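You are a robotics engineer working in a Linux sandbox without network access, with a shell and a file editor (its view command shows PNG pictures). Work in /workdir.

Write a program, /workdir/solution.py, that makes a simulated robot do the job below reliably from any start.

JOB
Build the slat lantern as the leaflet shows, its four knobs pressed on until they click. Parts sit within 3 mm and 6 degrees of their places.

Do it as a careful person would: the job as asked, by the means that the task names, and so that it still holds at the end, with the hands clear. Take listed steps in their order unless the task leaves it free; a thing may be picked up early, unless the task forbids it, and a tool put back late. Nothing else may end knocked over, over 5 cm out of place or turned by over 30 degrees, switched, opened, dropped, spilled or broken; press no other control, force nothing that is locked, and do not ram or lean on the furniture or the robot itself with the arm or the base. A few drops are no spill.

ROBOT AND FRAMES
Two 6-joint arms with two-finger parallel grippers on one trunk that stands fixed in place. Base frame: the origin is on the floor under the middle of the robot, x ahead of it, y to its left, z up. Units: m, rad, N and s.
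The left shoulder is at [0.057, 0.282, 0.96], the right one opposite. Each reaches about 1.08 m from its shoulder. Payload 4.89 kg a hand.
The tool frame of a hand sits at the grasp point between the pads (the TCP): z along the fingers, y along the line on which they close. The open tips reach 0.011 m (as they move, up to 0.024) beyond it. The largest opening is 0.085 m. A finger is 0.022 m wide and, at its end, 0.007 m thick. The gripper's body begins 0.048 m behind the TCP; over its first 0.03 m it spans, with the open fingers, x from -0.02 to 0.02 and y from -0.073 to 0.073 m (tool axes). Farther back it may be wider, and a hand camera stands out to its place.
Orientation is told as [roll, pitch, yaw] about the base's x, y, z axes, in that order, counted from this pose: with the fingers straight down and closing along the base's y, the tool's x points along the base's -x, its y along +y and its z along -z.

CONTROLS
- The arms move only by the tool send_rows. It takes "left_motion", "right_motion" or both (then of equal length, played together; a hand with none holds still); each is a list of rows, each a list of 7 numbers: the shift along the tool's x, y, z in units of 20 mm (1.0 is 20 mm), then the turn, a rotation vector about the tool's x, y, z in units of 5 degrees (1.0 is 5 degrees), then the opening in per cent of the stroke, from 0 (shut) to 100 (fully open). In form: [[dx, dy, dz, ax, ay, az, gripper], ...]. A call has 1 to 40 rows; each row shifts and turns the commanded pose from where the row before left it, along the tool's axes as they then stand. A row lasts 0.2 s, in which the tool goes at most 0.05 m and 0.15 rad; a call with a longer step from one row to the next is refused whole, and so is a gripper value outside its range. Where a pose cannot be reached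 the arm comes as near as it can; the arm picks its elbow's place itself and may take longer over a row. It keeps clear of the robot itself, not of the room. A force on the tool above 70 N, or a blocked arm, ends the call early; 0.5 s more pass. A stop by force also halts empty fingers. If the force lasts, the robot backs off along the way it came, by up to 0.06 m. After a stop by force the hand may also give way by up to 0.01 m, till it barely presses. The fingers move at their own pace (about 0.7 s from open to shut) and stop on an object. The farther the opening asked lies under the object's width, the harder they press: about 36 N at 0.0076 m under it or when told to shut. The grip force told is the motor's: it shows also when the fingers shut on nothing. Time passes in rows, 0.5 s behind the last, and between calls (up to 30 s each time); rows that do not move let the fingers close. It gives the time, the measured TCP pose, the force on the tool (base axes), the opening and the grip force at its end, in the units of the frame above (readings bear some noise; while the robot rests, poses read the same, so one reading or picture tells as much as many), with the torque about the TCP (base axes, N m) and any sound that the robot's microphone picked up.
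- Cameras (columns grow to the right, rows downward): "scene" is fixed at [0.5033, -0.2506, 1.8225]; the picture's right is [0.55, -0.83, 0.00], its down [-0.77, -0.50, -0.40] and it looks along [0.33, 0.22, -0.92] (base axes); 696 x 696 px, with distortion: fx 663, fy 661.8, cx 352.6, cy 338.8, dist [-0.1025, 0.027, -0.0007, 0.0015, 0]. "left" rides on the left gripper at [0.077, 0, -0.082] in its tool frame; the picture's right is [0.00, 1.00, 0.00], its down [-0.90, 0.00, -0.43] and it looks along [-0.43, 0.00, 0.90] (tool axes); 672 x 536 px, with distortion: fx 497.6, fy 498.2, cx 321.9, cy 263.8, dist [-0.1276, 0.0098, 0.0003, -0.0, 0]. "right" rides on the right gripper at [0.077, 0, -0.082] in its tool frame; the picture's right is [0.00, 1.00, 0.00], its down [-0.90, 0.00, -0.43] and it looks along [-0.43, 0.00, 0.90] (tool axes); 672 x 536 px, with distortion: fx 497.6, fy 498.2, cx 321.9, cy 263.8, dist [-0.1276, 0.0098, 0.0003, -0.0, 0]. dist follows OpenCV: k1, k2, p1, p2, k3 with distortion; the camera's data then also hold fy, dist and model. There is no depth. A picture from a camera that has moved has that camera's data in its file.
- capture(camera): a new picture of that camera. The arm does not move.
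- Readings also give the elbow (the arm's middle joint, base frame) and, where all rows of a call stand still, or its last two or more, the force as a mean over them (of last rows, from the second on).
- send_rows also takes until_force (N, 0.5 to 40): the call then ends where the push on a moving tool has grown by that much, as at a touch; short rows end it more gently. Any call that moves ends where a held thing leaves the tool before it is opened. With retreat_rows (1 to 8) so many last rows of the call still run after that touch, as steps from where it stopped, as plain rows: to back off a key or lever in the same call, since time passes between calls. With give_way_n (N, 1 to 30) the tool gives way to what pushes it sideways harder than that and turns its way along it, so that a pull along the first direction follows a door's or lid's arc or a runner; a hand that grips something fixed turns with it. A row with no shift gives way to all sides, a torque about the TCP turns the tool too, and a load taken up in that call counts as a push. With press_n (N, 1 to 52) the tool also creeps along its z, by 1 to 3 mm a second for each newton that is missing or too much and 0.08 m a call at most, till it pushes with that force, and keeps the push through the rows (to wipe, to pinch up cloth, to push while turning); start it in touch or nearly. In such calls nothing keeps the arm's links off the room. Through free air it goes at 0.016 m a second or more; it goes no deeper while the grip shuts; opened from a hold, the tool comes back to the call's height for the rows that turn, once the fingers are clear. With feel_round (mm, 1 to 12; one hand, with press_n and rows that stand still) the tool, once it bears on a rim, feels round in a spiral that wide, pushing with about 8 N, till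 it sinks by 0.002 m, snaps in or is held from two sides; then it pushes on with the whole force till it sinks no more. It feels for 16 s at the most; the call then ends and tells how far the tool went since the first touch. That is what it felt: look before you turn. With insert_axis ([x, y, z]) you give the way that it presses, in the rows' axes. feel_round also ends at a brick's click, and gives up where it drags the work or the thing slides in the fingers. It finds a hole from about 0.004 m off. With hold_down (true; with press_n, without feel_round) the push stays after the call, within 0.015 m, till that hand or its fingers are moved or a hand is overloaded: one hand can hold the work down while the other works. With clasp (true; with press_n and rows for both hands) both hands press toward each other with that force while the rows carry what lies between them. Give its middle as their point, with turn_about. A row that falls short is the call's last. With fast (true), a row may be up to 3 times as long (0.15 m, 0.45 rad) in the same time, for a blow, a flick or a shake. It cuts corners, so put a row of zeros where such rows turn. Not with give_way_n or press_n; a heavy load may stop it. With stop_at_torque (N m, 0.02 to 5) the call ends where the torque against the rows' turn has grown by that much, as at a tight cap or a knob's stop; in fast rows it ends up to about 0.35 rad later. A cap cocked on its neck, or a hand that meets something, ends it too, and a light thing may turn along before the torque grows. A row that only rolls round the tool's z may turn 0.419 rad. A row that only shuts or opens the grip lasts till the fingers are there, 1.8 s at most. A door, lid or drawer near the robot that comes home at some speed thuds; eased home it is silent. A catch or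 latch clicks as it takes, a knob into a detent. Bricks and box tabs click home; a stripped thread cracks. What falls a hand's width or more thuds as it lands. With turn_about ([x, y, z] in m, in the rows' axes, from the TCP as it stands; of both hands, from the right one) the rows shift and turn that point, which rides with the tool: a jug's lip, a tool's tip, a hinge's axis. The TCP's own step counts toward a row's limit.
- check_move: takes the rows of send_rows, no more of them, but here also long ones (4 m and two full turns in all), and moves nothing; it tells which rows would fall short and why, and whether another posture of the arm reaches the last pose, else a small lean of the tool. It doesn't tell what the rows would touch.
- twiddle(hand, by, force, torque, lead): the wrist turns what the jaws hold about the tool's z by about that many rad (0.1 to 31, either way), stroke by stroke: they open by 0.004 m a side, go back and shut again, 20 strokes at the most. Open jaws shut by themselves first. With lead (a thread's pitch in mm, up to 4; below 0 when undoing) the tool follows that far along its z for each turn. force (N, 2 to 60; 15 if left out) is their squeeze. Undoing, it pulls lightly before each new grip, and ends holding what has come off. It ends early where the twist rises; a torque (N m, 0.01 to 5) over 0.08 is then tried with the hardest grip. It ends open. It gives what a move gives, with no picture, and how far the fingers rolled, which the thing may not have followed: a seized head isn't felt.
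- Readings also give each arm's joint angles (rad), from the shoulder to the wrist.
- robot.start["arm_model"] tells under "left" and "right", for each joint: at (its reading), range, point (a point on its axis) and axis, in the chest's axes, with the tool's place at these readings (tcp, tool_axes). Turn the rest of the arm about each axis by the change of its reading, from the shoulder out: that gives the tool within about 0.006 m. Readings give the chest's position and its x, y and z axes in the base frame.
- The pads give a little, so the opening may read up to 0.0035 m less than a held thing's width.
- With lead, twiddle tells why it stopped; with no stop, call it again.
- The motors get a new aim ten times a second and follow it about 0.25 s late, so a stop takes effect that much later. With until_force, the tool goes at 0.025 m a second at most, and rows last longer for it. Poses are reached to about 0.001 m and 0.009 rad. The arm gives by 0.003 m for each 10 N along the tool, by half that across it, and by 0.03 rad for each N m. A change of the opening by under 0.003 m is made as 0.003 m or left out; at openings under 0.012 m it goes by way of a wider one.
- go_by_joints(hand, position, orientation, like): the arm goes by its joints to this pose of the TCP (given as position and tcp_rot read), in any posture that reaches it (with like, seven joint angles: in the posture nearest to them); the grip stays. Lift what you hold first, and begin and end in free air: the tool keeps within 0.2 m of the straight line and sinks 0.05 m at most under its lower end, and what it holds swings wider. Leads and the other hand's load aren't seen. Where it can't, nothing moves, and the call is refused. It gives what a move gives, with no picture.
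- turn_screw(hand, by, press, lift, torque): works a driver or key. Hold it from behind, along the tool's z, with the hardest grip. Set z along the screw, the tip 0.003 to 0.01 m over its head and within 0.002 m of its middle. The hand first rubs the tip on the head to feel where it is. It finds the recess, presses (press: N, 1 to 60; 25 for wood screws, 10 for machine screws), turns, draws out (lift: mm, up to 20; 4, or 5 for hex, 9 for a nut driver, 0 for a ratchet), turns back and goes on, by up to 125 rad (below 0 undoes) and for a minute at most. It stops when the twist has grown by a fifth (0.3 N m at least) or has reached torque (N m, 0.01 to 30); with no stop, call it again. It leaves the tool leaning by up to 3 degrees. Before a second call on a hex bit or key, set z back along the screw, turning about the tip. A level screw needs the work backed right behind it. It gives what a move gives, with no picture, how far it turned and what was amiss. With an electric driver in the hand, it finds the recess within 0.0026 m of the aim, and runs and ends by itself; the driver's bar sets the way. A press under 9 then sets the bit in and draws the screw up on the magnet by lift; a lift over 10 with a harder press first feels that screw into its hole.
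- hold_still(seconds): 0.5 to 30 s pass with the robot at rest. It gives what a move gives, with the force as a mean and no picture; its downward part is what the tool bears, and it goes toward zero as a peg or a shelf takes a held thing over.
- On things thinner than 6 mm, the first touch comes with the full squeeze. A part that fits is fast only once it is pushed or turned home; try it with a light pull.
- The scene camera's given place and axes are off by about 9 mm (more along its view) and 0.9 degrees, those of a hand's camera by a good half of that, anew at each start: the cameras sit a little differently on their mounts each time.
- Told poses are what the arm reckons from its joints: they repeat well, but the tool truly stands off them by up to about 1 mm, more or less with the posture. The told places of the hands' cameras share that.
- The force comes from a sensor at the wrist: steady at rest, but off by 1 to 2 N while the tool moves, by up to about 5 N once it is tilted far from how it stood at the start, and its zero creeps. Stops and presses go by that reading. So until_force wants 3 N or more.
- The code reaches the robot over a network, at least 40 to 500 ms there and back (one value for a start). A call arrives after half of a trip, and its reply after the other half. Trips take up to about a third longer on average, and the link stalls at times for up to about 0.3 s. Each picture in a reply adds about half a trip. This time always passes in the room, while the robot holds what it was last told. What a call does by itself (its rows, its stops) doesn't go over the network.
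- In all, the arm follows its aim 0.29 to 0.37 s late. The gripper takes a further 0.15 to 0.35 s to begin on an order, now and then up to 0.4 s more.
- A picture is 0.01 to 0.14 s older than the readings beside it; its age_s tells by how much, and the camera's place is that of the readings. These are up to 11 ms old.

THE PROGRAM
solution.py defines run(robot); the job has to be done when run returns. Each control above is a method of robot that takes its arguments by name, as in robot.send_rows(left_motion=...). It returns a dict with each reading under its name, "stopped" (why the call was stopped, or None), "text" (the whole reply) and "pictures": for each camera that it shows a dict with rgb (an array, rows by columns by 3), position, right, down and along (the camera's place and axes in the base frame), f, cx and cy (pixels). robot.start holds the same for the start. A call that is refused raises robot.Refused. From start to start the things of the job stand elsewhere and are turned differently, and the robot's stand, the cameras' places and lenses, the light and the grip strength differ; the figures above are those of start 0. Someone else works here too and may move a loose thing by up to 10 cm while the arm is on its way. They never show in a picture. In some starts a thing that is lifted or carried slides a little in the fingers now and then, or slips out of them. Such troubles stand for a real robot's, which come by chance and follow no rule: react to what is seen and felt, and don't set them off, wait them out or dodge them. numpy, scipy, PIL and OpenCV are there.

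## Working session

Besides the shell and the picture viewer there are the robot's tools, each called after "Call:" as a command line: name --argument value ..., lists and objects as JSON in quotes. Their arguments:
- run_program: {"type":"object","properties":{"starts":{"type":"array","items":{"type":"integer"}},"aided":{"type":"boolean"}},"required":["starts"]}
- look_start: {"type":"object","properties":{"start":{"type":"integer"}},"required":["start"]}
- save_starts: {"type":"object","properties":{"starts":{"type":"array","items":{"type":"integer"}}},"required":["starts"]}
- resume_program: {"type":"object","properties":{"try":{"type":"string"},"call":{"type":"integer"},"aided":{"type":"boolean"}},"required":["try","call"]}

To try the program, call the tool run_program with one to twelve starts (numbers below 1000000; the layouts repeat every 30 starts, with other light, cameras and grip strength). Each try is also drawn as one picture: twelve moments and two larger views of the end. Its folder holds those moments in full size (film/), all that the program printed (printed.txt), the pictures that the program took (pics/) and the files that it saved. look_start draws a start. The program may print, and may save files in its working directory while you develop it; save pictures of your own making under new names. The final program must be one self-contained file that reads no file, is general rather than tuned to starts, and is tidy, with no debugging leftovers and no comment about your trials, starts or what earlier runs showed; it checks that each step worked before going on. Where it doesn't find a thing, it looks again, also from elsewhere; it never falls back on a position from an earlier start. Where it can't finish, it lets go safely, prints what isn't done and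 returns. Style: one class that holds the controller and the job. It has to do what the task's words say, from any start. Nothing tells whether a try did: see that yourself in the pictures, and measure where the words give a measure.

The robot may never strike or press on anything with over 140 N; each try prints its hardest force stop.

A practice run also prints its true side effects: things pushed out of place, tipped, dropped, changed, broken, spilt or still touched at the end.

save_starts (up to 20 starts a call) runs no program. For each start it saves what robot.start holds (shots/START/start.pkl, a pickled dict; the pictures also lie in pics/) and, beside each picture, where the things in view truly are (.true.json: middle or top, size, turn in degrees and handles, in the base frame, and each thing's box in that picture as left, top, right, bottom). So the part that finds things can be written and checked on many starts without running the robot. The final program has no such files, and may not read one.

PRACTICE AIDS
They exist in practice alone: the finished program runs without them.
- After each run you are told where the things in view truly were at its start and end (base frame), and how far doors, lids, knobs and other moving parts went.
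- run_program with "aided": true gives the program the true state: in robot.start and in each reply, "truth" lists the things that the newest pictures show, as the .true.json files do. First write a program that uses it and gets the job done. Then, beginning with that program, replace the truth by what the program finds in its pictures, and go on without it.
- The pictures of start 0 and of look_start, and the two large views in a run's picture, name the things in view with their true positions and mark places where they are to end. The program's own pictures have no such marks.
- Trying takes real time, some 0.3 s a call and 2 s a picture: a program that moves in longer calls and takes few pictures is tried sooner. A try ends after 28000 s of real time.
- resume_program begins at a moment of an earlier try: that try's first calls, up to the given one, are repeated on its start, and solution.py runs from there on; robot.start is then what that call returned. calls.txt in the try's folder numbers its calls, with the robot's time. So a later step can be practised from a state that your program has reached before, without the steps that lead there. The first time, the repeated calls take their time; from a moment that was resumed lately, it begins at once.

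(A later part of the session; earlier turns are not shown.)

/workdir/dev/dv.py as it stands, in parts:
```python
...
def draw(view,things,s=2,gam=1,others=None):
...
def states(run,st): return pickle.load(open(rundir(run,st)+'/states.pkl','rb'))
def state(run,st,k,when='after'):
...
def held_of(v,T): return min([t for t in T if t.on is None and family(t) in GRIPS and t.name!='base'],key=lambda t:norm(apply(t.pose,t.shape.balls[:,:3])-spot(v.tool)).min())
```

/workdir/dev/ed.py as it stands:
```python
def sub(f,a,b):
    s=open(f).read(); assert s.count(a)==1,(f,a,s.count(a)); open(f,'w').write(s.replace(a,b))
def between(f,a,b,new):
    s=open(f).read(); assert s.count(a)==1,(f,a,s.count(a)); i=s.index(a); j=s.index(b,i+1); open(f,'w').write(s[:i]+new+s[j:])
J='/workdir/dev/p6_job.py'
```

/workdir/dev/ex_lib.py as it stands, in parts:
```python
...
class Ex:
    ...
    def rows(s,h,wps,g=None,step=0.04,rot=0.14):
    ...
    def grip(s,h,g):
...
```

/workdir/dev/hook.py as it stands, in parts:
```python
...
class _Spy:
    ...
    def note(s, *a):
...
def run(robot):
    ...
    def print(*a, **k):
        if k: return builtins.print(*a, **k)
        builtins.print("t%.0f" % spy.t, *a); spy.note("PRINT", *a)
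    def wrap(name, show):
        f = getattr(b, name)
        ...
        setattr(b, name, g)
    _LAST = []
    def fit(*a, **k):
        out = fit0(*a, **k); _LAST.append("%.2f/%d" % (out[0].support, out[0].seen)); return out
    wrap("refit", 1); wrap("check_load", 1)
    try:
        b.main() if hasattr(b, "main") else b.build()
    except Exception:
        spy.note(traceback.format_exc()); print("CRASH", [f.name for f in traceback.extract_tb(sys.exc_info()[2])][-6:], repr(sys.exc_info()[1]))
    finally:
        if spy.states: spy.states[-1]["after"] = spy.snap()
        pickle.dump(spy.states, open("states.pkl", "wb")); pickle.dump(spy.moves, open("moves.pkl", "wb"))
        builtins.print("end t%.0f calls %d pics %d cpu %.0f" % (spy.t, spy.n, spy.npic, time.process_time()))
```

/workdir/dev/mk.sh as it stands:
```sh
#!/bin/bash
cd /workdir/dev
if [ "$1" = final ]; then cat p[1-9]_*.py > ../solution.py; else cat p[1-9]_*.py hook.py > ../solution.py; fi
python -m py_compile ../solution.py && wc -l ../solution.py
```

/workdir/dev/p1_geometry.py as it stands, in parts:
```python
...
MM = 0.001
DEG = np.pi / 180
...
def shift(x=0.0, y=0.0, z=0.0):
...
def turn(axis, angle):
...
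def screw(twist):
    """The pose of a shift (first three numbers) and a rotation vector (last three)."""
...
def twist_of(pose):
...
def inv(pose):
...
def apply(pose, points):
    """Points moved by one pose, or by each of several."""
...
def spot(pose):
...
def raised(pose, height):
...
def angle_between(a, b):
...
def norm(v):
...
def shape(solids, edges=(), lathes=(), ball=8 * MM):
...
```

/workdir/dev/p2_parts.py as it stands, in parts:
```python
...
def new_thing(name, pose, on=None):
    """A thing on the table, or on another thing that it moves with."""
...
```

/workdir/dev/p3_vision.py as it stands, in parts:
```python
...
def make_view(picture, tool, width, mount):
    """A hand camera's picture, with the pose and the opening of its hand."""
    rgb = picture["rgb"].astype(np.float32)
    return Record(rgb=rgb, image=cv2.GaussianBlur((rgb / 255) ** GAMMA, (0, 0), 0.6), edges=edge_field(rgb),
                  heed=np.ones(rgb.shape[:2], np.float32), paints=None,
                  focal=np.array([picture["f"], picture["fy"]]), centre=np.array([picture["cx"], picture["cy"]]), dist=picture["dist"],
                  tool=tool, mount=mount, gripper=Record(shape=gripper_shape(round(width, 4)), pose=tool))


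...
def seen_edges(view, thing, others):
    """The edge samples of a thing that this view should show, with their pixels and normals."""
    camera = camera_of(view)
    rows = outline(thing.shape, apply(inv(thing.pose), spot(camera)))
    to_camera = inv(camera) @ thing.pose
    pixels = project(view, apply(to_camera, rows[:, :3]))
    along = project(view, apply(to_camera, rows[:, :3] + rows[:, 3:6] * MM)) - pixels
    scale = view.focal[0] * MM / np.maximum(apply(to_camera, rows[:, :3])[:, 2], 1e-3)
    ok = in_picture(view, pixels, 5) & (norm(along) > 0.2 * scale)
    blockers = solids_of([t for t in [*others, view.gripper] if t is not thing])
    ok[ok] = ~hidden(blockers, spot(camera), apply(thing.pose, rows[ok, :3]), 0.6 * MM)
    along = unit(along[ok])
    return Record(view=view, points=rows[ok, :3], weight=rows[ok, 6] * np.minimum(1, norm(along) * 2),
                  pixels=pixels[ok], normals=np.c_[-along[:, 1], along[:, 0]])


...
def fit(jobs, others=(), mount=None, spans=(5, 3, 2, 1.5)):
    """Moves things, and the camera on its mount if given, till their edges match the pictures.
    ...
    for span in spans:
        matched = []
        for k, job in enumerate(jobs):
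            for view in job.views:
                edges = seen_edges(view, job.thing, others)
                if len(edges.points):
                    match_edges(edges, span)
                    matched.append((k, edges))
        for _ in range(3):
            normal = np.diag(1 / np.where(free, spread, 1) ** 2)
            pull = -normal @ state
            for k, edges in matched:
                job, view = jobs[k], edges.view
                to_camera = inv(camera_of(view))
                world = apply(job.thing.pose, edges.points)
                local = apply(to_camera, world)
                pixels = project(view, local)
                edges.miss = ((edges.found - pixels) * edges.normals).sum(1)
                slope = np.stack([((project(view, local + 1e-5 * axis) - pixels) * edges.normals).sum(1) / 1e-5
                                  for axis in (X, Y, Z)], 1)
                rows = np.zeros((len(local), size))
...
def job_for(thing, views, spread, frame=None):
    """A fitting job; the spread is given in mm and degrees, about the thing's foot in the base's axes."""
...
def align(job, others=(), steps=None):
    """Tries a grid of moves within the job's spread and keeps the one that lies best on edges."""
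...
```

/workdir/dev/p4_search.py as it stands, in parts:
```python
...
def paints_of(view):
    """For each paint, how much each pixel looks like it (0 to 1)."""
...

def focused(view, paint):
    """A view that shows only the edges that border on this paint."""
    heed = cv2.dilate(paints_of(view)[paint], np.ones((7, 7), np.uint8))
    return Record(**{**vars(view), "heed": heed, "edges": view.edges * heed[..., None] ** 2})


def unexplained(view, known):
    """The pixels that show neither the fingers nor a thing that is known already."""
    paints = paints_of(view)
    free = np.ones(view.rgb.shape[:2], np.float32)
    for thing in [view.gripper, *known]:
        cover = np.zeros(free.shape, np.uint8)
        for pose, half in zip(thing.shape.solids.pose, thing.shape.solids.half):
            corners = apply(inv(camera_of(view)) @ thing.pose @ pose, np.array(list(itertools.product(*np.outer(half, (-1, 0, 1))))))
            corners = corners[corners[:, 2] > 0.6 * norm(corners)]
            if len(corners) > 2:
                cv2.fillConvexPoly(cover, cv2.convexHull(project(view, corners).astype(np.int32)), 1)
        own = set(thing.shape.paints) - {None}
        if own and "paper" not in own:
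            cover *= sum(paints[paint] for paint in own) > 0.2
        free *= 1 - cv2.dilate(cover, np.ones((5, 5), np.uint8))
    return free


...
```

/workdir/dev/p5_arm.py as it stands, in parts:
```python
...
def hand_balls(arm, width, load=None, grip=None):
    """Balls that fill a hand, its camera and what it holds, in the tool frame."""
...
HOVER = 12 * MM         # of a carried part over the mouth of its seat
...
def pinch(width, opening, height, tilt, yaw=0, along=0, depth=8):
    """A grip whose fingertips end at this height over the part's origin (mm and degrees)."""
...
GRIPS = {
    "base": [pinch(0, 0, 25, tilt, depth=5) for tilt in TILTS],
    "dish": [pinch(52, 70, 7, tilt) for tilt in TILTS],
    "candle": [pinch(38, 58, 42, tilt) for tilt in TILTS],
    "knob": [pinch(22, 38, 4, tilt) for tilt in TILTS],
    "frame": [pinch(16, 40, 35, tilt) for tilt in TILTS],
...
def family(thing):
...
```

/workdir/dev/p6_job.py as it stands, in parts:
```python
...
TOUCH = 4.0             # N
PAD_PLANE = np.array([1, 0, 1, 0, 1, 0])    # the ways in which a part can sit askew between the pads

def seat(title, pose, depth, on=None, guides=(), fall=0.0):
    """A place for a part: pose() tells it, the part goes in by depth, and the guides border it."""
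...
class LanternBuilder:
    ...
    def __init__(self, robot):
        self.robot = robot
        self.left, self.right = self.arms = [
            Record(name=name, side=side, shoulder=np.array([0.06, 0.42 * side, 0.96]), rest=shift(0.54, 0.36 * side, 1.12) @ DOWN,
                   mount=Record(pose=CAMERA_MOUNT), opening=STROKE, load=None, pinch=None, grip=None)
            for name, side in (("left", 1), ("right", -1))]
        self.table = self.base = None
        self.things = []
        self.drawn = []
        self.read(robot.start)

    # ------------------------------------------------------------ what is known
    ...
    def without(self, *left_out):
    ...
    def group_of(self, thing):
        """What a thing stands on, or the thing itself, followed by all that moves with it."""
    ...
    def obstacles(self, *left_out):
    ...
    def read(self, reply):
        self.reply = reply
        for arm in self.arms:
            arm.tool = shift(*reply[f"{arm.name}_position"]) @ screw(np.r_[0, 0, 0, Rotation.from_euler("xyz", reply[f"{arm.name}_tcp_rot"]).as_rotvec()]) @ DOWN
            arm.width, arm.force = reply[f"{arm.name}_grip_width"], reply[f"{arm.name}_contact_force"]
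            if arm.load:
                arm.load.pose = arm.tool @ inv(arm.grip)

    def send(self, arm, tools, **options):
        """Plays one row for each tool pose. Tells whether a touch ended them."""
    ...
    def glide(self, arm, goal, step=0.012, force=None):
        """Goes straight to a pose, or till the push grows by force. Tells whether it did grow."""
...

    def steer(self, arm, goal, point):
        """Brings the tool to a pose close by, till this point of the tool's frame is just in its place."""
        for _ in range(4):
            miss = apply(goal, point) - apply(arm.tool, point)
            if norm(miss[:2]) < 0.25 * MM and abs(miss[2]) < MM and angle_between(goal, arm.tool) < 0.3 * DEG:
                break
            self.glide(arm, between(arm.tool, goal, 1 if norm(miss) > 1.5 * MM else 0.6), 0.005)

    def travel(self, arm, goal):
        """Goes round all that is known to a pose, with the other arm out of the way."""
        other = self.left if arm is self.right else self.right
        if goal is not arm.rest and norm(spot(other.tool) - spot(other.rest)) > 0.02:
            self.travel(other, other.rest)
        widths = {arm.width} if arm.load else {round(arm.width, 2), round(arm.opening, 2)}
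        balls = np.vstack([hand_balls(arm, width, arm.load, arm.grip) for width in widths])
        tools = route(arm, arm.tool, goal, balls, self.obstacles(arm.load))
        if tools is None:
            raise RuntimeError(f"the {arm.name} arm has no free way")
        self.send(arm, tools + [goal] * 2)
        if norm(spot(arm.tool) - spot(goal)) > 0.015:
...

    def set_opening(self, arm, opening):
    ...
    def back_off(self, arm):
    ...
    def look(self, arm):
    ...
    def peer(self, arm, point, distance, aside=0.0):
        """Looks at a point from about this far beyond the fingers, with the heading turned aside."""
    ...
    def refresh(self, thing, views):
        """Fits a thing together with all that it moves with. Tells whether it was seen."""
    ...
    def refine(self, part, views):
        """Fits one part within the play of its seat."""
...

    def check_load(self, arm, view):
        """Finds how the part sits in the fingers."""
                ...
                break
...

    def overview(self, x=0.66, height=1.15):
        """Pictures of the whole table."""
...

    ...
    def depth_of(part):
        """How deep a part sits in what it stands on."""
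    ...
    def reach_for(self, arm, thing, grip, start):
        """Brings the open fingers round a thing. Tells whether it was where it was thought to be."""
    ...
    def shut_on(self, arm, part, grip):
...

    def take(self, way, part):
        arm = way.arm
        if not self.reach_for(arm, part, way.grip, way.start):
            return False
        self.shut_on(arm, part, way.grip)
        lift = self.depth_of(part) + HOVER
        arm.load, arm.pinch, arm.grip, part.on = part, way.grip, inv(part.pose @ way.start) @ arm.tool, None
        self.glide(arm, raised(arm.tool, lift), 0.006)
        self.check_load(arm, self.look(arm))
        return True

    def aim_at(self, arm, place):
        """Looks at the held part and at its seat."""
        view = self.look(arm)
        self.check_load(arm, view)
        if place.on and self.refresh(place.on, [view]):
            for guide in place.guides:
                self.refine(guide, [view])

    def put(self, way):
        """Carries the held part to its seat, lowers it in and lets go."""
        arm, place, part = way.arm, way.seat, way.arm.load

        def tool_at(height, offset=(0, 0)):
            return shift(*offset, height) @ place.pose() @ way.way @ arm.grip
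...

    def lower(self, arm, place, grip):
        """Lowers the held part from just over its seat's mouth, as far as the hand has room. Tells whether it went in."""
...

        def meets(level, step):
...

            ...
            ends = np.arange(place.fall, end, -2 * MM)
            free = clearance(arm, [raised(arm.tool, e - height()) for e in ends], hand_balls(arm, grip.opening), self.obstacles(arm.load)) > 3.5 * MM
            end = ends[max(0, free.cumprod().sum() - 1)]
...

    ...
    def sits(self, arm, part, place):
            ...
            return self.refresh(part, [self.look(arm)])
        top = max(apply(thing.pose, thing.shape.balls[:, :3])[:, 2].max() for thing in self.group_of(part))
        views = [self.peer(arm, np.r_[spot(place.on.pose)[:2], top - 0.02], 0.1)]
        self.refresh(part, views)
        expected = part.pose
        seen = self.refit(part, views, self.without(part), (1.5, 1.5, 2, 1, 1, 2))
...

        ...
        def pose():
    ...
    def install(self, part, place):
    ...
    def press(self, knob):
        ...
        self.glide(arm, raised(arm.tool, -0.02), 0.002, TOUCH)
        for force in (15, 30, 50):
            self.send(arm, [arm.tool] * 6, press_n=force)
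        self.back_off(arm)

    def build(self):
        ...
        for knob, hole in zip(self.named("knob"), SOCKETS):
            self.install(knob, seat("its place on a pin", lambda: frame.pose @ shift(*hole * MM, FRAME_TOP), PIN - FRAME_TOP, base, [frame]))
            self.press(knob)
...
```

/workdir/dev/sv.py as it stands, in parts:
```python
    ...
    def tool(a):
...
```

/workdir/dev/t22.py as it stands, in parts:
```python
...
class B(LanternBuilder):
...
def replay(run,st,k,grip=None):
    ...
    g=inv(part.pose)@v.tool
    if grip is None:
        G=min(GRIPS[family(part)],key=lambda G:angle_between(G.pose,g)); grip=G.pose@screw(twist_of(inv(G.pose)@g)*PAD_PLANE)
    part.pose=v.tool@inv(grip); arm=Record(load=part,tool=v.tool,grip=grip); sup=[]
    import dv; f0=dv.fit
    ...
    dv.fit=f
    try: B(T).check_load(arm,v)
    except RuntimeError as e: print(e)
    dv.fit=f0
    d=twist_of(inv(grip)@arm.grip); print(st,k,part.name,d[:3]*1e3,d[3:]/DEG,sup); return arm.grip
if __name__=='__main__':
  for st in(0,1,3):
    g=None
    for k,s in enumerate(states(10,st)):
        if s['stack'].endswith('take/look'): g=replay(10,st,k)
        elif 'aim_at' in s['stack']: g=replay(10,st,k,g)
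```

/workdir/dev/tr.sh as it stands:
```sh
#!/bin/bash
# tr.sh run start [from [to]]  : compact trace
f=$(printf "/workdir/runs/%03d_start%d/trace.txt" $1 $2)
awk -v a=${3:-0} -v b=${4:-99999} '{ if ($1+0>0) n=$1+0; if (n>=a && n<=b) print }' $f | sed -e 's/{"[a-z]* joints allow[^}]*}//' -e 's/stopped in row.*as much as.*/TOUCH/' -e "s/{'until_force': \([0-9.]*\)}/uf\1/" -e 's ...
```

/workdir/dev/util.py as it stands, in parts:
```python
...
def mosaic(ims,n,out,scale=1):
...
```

```bash
cd /workdir/dev && python - <<'EOF'
from ed import *
V='p3_vision.py'
sub(V,'heed=np.ones(rgb.shape[:2], np.float32), paints=None,','heed=np.ones(rgb.shape[:2], np.float32), upright_weight=1, paints=None,')
sub(V,'''weight=rows[ok, 6] * np.minimum(1, norm(along) * 2),
                  pixels=pixels[ok], normals''','''weight=rows[ok, 6] * np.maximum(view.upright_weight, along[:, 0] ** 2),
                  pixels=pixels[ok], normals''')
between('p4_search.py','def focused(','def unexplained(','''def focused(view, part):
    """A view of a held part. It stresses the level edges, which move if the part slips, and a slat's own paint."""
    heed = cv2.dilate(paints_of(view)[part.shape.paints[0]], np.ones((7, 7), np.uint8)) if "slat" in part.name else view.heed
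    return Record(**{**vars(view), "heed": heed, "edges": view.edges * heed[..., None] ** 2, "upright_weight": 0.15})


''')
between(J,'    def check_load(','    def overview(','''    def check_load(self, arm, view, spans):
        """Finds how the part sits in the fingers: as before, to within these spans of pixels, or else slipped."""
        part, others, view = arm.load, self.without(arm.load), focused(view, arm.load)
        pads = arm.tool @ shift(z=0.01)
        centred = arm.tool @ inv(arm.pinch.pose @ screw(twist_of(inv(arm.pinch.pose) @ arm.grip) * PAD_PLANE))
        turning = 0.1 if part.name == "knob" else 1
        best, merit = None, 0.4
        for across, along, pitch in ((1, 1, 1), (2.5, 6, 6), (10, 16, 20)):
            trial = new_thing(part.name, centred)
            spread = np.array([across, 0.5, along, 0.5, pitch * turning, 0.5])
            for share in (1, 0.3) if along > 1 else ():
                align(job_for(trial, [view], PAD_PLANE * spread * share, pads), others)
            job, = fit([job_for(trial, [view], spread, pads)], others, spans=spans if along == 1 else (3, 2, 1.5))
            if job.support > merit and job.seen > 5:
                best, merit = trial.pose, job.support + 0.15
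                if job.support > 0.7:
                    break
        if best is None:
            raise RuntimeError(f"the {part.name} can't be made out in the fingers")
        part.pose, arm.grip = best, inv(best) @ arm.tool

''')
sub(J,'''        self.glide(arm, raised(arm.tool, lift), 0.006)
        self.check_load(arm, self.look(arm))
''','''        self.glide(arm, raised(arm.tool, lift), 0.006)
        self.check_load(arm, self.look(arm), (5, 3, 2, 1.5))
''')
between(J,'    def aim_at(','    def lower(','''    def check_seat(self, place, view):
        if place.on and self.refresh(place.on, [view]):
            for guide in place.guides:
                self.refine(guide, [view])

    def put(self, way):
        """Carries the held part to its seat, feels its way in, and lets go."""
        arm, place, part = way.arm, way.seat, way.arm.load
        entry, mouth = self.entry(part, place), place.depth + 3 * MM

        def tool_at(height, offset=(0, 0)):
            return shift(*offset, height) @ place.pose() @ way.way @ arm.grip

        self.travel(arm, tool_at(entry))
        for offset in SEARCH:
            view = self.look(arm)
            self.check_load(arm, view, (2, 1.5))
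            self.check_seat(place, view)
            self.steer(arm, tool_at(entry, offset), spot(inv(arm.grip)))
            if not self.glide(arm, tool_at(mouth, offset), 0.004, TOUCH):
                self.check_seat(place, self.look(arm))
                self.steer(arm, tool_at(mouth, offset), spot(inv(arm.grip)))
                if self.lower(arm, place):
                    break
            self.glide(arm, raised(arm.tool, tool_at(entry)[2, 3] - arm.tool[2, 3]), 0.004)
        else:
            raise RuntimeError(f"the {part.name} won't go into {place.title}")
        arm.load, part.pose, part.on = None, place.pose() @ way.way, place.on
        self.set_opening(arm, way.grip.opening)
        self.back_off(arm)

''')
sub(J,'def lower(self, arm, place, grip):','def lower(self, arm, place):')
sub(J,'hand_balls(arm, grip.opening), self.obstacles(arm.load)) > 3.5','hand_balls(arm, arm.pinch.opening), self.obstacles(arm.load)) > 3.5')
sub(J,'''            for _ in range(3):
                if not meets(max(end, 4 * MM), 0.005) or arm.force[2] > 2 * TOUCH:
                    break
            meets(end, 0.002)
''','''            if meets(max(end, 4 * MM), 0.005):
                meets(max(end, 4 * MM), 0.004)
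            meets(end, 0.002)
''')
sub(J,'''            arm.width, arm.force = reply[f"{arm.name}_grip_width"], reply[f"{arm.name}_contact_force"]
''','''            arm.width = reply[f"{arm.name}_grip_width"]
''')
sub(J,'''        self.reply = reply
''','''        self.reply = reply
        self.clicked = self.clicked or "snap" in reply.get("heard", "")
''')
sub(J,'''        self.drawn = []
''','''        self.drawn = []
        self.clicked = False
''')
sub(J,'PAD_PLANE = np','''SEARCH = [(0, 0)] * 2 + [r * MM * np.array([np.cos(a), np.sin(a)]) for r in (0.8, 1.7) for a in (r + np.arange(6)) * 120.0 * DEG + np.repeat([0, np.pi], 3)]
PAD_PLANE = np''')
between(J,'    def steer(self','    def travel(','''    def steer(self, arm, goal, point):
        """Brings the tool to a pose close by, till this point of the tool's frame is just in its place."""
        for _ in range(4):
            miss = apply(goal, point) - apply(arm.tool, point)
            if angle_between(goal, arm.tool) > 0.7 * DEG or norm(miss) > 1.5 * MM:
                self.glide(arm, goal, 0.005)
            elif norm(miss[:2]) > 0.3 * MM:
                self.glide(arm, shift(*0.6 * miss) @ arm.tool)

''')
sub(J,'''        top = max(apply(thing.pose, thing.shape.balls[:, :3])[:, 2].max() for thing in self.group_of(part))
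        views = [self.peer(arm, np.r_[spot(place.on.pose)[:2], top - 0.02], 0.1)]
''','''        top = max(apply(thing.pose, thing.shape.balls[:, :3])[:, 2].max() for thing in self.group_of(part))
        share = 0.8 if part.name == "knob" else 0.3
        views = [self.peer(arm, np.r_[spot(between(place.on.pose, part.pose, share))[:2], top - 0.02], 0.1)]
''')
sub(J,'spot(between(place.on.pose, part.pose, share))[:2]','(1 - share) * spot(place.on.pose)[:2] + share * spot(part.pose)[:2]')
sub(J,'''        for force in (15, 30, 50):
            self.send(arm, [arm.tool] * 6, press_n=force)
        self.back_off(arm)
''','''        for force in (12, 22, 32, 42, 52):
            if not self.clicked:
                self.send(arm, [arm.tool] * 6, press_n=force)
        self.back_off(arm)
        if not self.clicked:
            raise RuntimeError("the knob didn't click")
''')
sub(J,'''            self.install(knob, seat("its place on a pin"''','''            self.clicked = False
            self.install(knob, seat("its place on a pin"''')
sub('hook.py','''        spy.note(traceback.format_exc());''','''        try:
            for c in ("left", "right"): spy.capture(camera=c)
            robot.capture(camera="scene")
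        except Exception as e: spy.note(repr(e))
        spy.note(traceback.format_exc()[-400:]);''')
sub('hook.py','''builtins.print("t%.0f" % spy.t, *a); spy.note("PRINT", *a)''','''spy.note("PRINT", *a)
        if ": in " not in str(a[0]): builtins.print("t%.0f" % spy.t, *a)''')
sub('t22.py','B(T).check_load(arm,v)','B(T).check_load(arm,v,spans)')
sub('t22.py','''    if grip is None:
        G=min(GRIPS[family(part)],key=lambda G:angle_between(G.pose,g)); grip''','''    G=min(GRIPS[family(part)],key=lambda G:angle_between(G.pose,g)); spans=(5,3,2,1.5) if grip is None else (2,1.5)
    if grip is None:
        grip''')
sub('t22.py','tool=v.tool,grip=grip)','tool=v.tool,grip=grip,pinch=G)')
between('t22.py',"if __name__","XXX" ,'') if 0 else None
s=open('t22.py').read(); s=s[:s.index("if __name__")]+'''if __name__=='__main__':
  run=int(sys.argv[1])
  for st in map(int,sys.argv[2:]):
    g=None
    for k,s in enumerate(states(run,st)):
        if s['stack'].endswith('take/look'): g=replay(run,st,k); first=1
        elif '/put/' in s['stack'] and first: g=replay(run,st,k,g); first=0
'''
s=s.replace("print(st,k,part.name,d[:3]*1e3,d[3:]/DEG,sup)","(len(sup)>1 or norm(d[:3])>1.2e-3 or norm(d[3:])>1.2*DEG or float(sup[0])<.75) and print(st,k,spans[0],part.name,d[:3]*1e3,d[3:]/DEG,sup)")
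open('t22.py','w').write(s)
EOF
OMP_NUM_THREADS=1 python t22.py 11 0 1 3 4
```

```text
0 28 2 corner post [ 0.55 -0.   -0.35] [ 0.01 -0.25 -0.02] ['0.71']
0 35 5 corner post [ 0.64 -0.13  0.64] [ 0.12 -4.51 -0.03] ['0.24', '0.45', '0.60']
0 36 2 corner post [ 1.43  0.01 -6.84] [-0.24  0.29  0.13] ['0.35', '0.57', '0.57']
0 85 2 yellow slat [ 1.02 -0.06 -2.24] [-0.   -2.62  0.11] ['0.46', '0.91']
1 28 2 corner post [ 1.16  0.03 -0.8 ] [-0.12 -0.48  0.02] ['0.55', '0.97']
1 34 5 corner post [ 1.33  0.01 -0.93] [ 0.08 -0.64 -0.01] ['0.67', '0.88']
1 70 2 red slat [-0.15 -0.03  0.13] [-0.06  0.   -0.03] ['0.72']
1 136 5 knob [ 0.37 -0.06 -0.02] [ 0.01  0.   -0.  ] ['0.69', '0.72', '0.72']
1 145 2 knob [ 1.12 -0.01 -1.79] [-0.01  0.    0.  ] ['0.56', '0.81']
3 35 5 corner post [ 1.65  0.14 -0.85] [ 0.26 -0.66 -0.1 ] ['0.64', '0.88']
3 50 2 door post [ 1.22 -0.03 -0.86] [ 0.14 -0.48 -0.08] ['0.57', '0.83']
3 71 5 red slat [0.17 0.03 0.06] [-0.02  0.08  0.16] ['0.73']
3 121 2 teal slat [-0.06 -0.07  0.01] [-0.03  0.11  0.1 ] ['0.71']
3 128 2 frame [ 0.09 -0.06 -0.02] [-0.04 -0.05  0.05] ['0.71']
3 134 5 knob [ 1.03 -0.02 -1.78] [ 0. -0.  0.] ['0.66', '0.82']
3 135 2 knob [-0.4   0.04  1.83] [-0.02 -0.6  -0.  ] ['0.21', '0.93']
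4 27 5 candle [ 0.1   0.01 -0.36] [ 0.07  0.27 -0.04] ['0.71']
4 28 2 candle [ 0.06  0.01 -0.04] [-0.04 -0.04  0.02] ['0.73']
4 49 2 door post [ 0.09 -0.03 -0.06] [-0.12 -0.03 -0.05] ['0.61', '0.69', '0.68']
```

```bash
cd /workdir/dev && python -c "
from dv import *
ims=[]
for st,k,w in((0,35,'before'),(0,36,'after'),(1,27,'before'),(1,28,'after'),(1,34,'before'),(3,35,'before')):
    v,T=state(11,st,k,w)
    im=draw(v,[held_of(v,T)],3,.8,others=[]); ims.append(im[3*165:,3*255:3*405])
mosaic(ims,6,'../tmp/a.png',.7)
"; ./tr.sh 11 0 | grep -A1 "LOOK#3[5-7] "
```

```text
136 LOOK#35 right take
 check_load corner post d [-1.02,-0.16,-21.19] [-0.4,1.33,0.39] sup 0.39/181 0.40/156 0.63/166
--
138 LOOK#36 right put/aim_at
 check_load corner post d [-1.07,-1.85,-6.36] [-1.71,0.85,0.04] sup 0.67/167 0.87/176
--
144 LOOK#37 right put/aim_at
 check_load corner post d [0.04,0.02,0.14] [-0.01,-0.01,-0.01] sup 0.89/176
```

View /workdir/tmp/a.png

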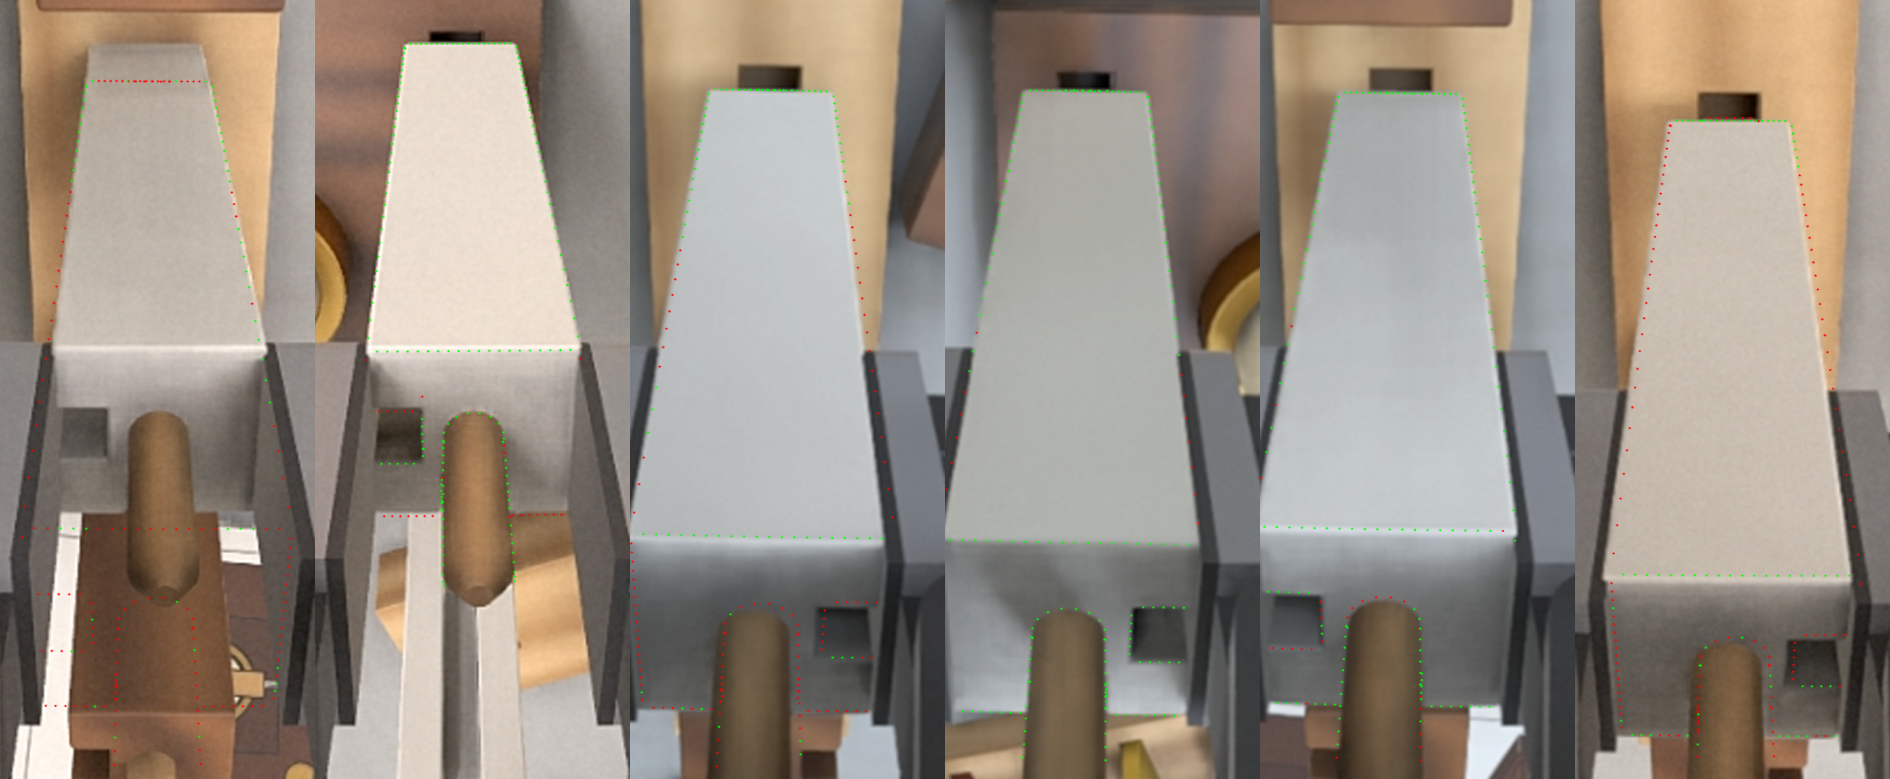

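```bash
cd /workdir/dev && python - <<'EOF'
from ed import *
between(J,'    def check_load(','    def overview(','''    def check_load(self, arm, view, spans):
        """Finds how the part sits in the fingers: as before, to within these spans of pixels, or else slipped."""
        part, others, view = arm.load, self.without(arm.load), focused(view, arm.load)
        pads = arm.tool @ shift(z=0.01)
        centred = arm.tool @ inv(arm.pinch.pose @ screw(twist_of(inv(arm.pinch.pose) @ arm.grip) * PAD_PLANE))
        turning = 0.1 if part.name == "knob" else 1
        slips = [(0, 0, 1), *[(drop, pitch, 6) for pitch in (0, 11, -11, 22, -22) for drop in (0, 10, 20, 30)]]
        best, merit = None, 0.45
        for drop, pitch, size in slips:
            trial = new_thing(part.name, raised(pads @ turn(Y, pitch * turning * DEG) @ inv(pads) @ centred, -drop * MM))
            spread = np.array([size ** 0.6, 0.5, size, 0.5, size * turning, 0.5])
            for share in (1, 0.3) if size > 1 else ():
                align(job_for(trial, [view], PAD_PLANE * spread * share, pads), others)
            job, = fit([job_for(trial, [view], spread, pads)], others, spans=(3, 2, 1.5) if size > 1 else spans)
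            rating = job.support - 0.15 * (size > 1) - 0.002 * (drop + abs(pitch))
            if rating > merit and job.seen > 5:
                best, merit = trial.pose, rating
            if merit > (0.58 if size > 1 else 0.7):
                break
        if best is None:
            raise RuntimeError(f"the {part.name} can't be made out in the fingers")
        part.pose, arm.grip = best, inv(best) @ arm.tool

''')
between(J,'    def take(','    def check_seat(','''    def take(self, way, part):
        """Lifts a part. Tells whether it sits well in the fingers; if not, it is put down again."""
        arm = way.arm
        if not self.reach_for(arm, part, way.grip, way.start):
            return False
        self.shut_on(arm, part, way.grip)
        lift, pose, support = self.depth_of(part) + HOVER, part.pose, part.on
        arm.load, arm.pinch, arm.grip, part.on = part, way.grip, inv(pose @ way.start) @ arm.tool, None
        self.glide(arm, raised(arm.tool, lift), 0.006)
        self.check_load(arm, self.look(arm), (5, 3, 2, 1.5))
        if norm(spot(arm.grip) - spot(way.grip.pose)) < 5 * MM and angle_between(arm.grip, way.grip.pose) < 5 * DEG:
            return True
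        print(f"the {part.name} has slid in the fingers")
        self.glide(arm, raised(arm.tool, -lift), 0.003, TOUCH)
        self.let_go(arm, pose, support)
        return False

    def let_go(self, arm, pose, support):
        part, arm.load = arm.load, None
        part.pose, part.on = pose, support
        self.set_opening(arm, arm.pinch.opening)
        self.back_off(arm)

''')
sub(J,'''        arm.load, part.pose, part.on = None, place.pose() @ way.way, place.on
        self.set_opening(arm, way.grip.opening)
        self.back_off(arm)
''','''        self.let_go(arm, place.pose() @ way.way, place.on)
''')
sub(J,'''r * MM * np.array([np.cos(a), np.sin(a)]) for r in (0.8, 1.7) for a in (r + np.arange(6)) * 120.0 * DEG + np.repeat([0, np.pi], 3)]''',
 '''r * np.array([np.cos(a), np.sin(a)]) for r in (0.8 * MM, 1.7 * MM) for a in np.array([0, 3, 1, 4, 2, 5]) * 60 * DEG]''')
EOF
OMP_NUM_THREADS=1 python t22.py 11 0; ./mk.sh
```

```text
0 28 2 corner post [ 0.55 -0.   -0.35] [ 0.01 -0.25 -0.02] ['0.71']
0 35 5 corner post [ -1.53  -0.07 -27.21] [-0.34  0.99  0.11] ['0.24', '0.47', '0.47', '0.94']
0 85 2 yellow slat [ 1.02  0.02 -2.24] [-0.02 -2.62 -0.01] ['0.46', '0.93']
1741 ../solution.py
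```

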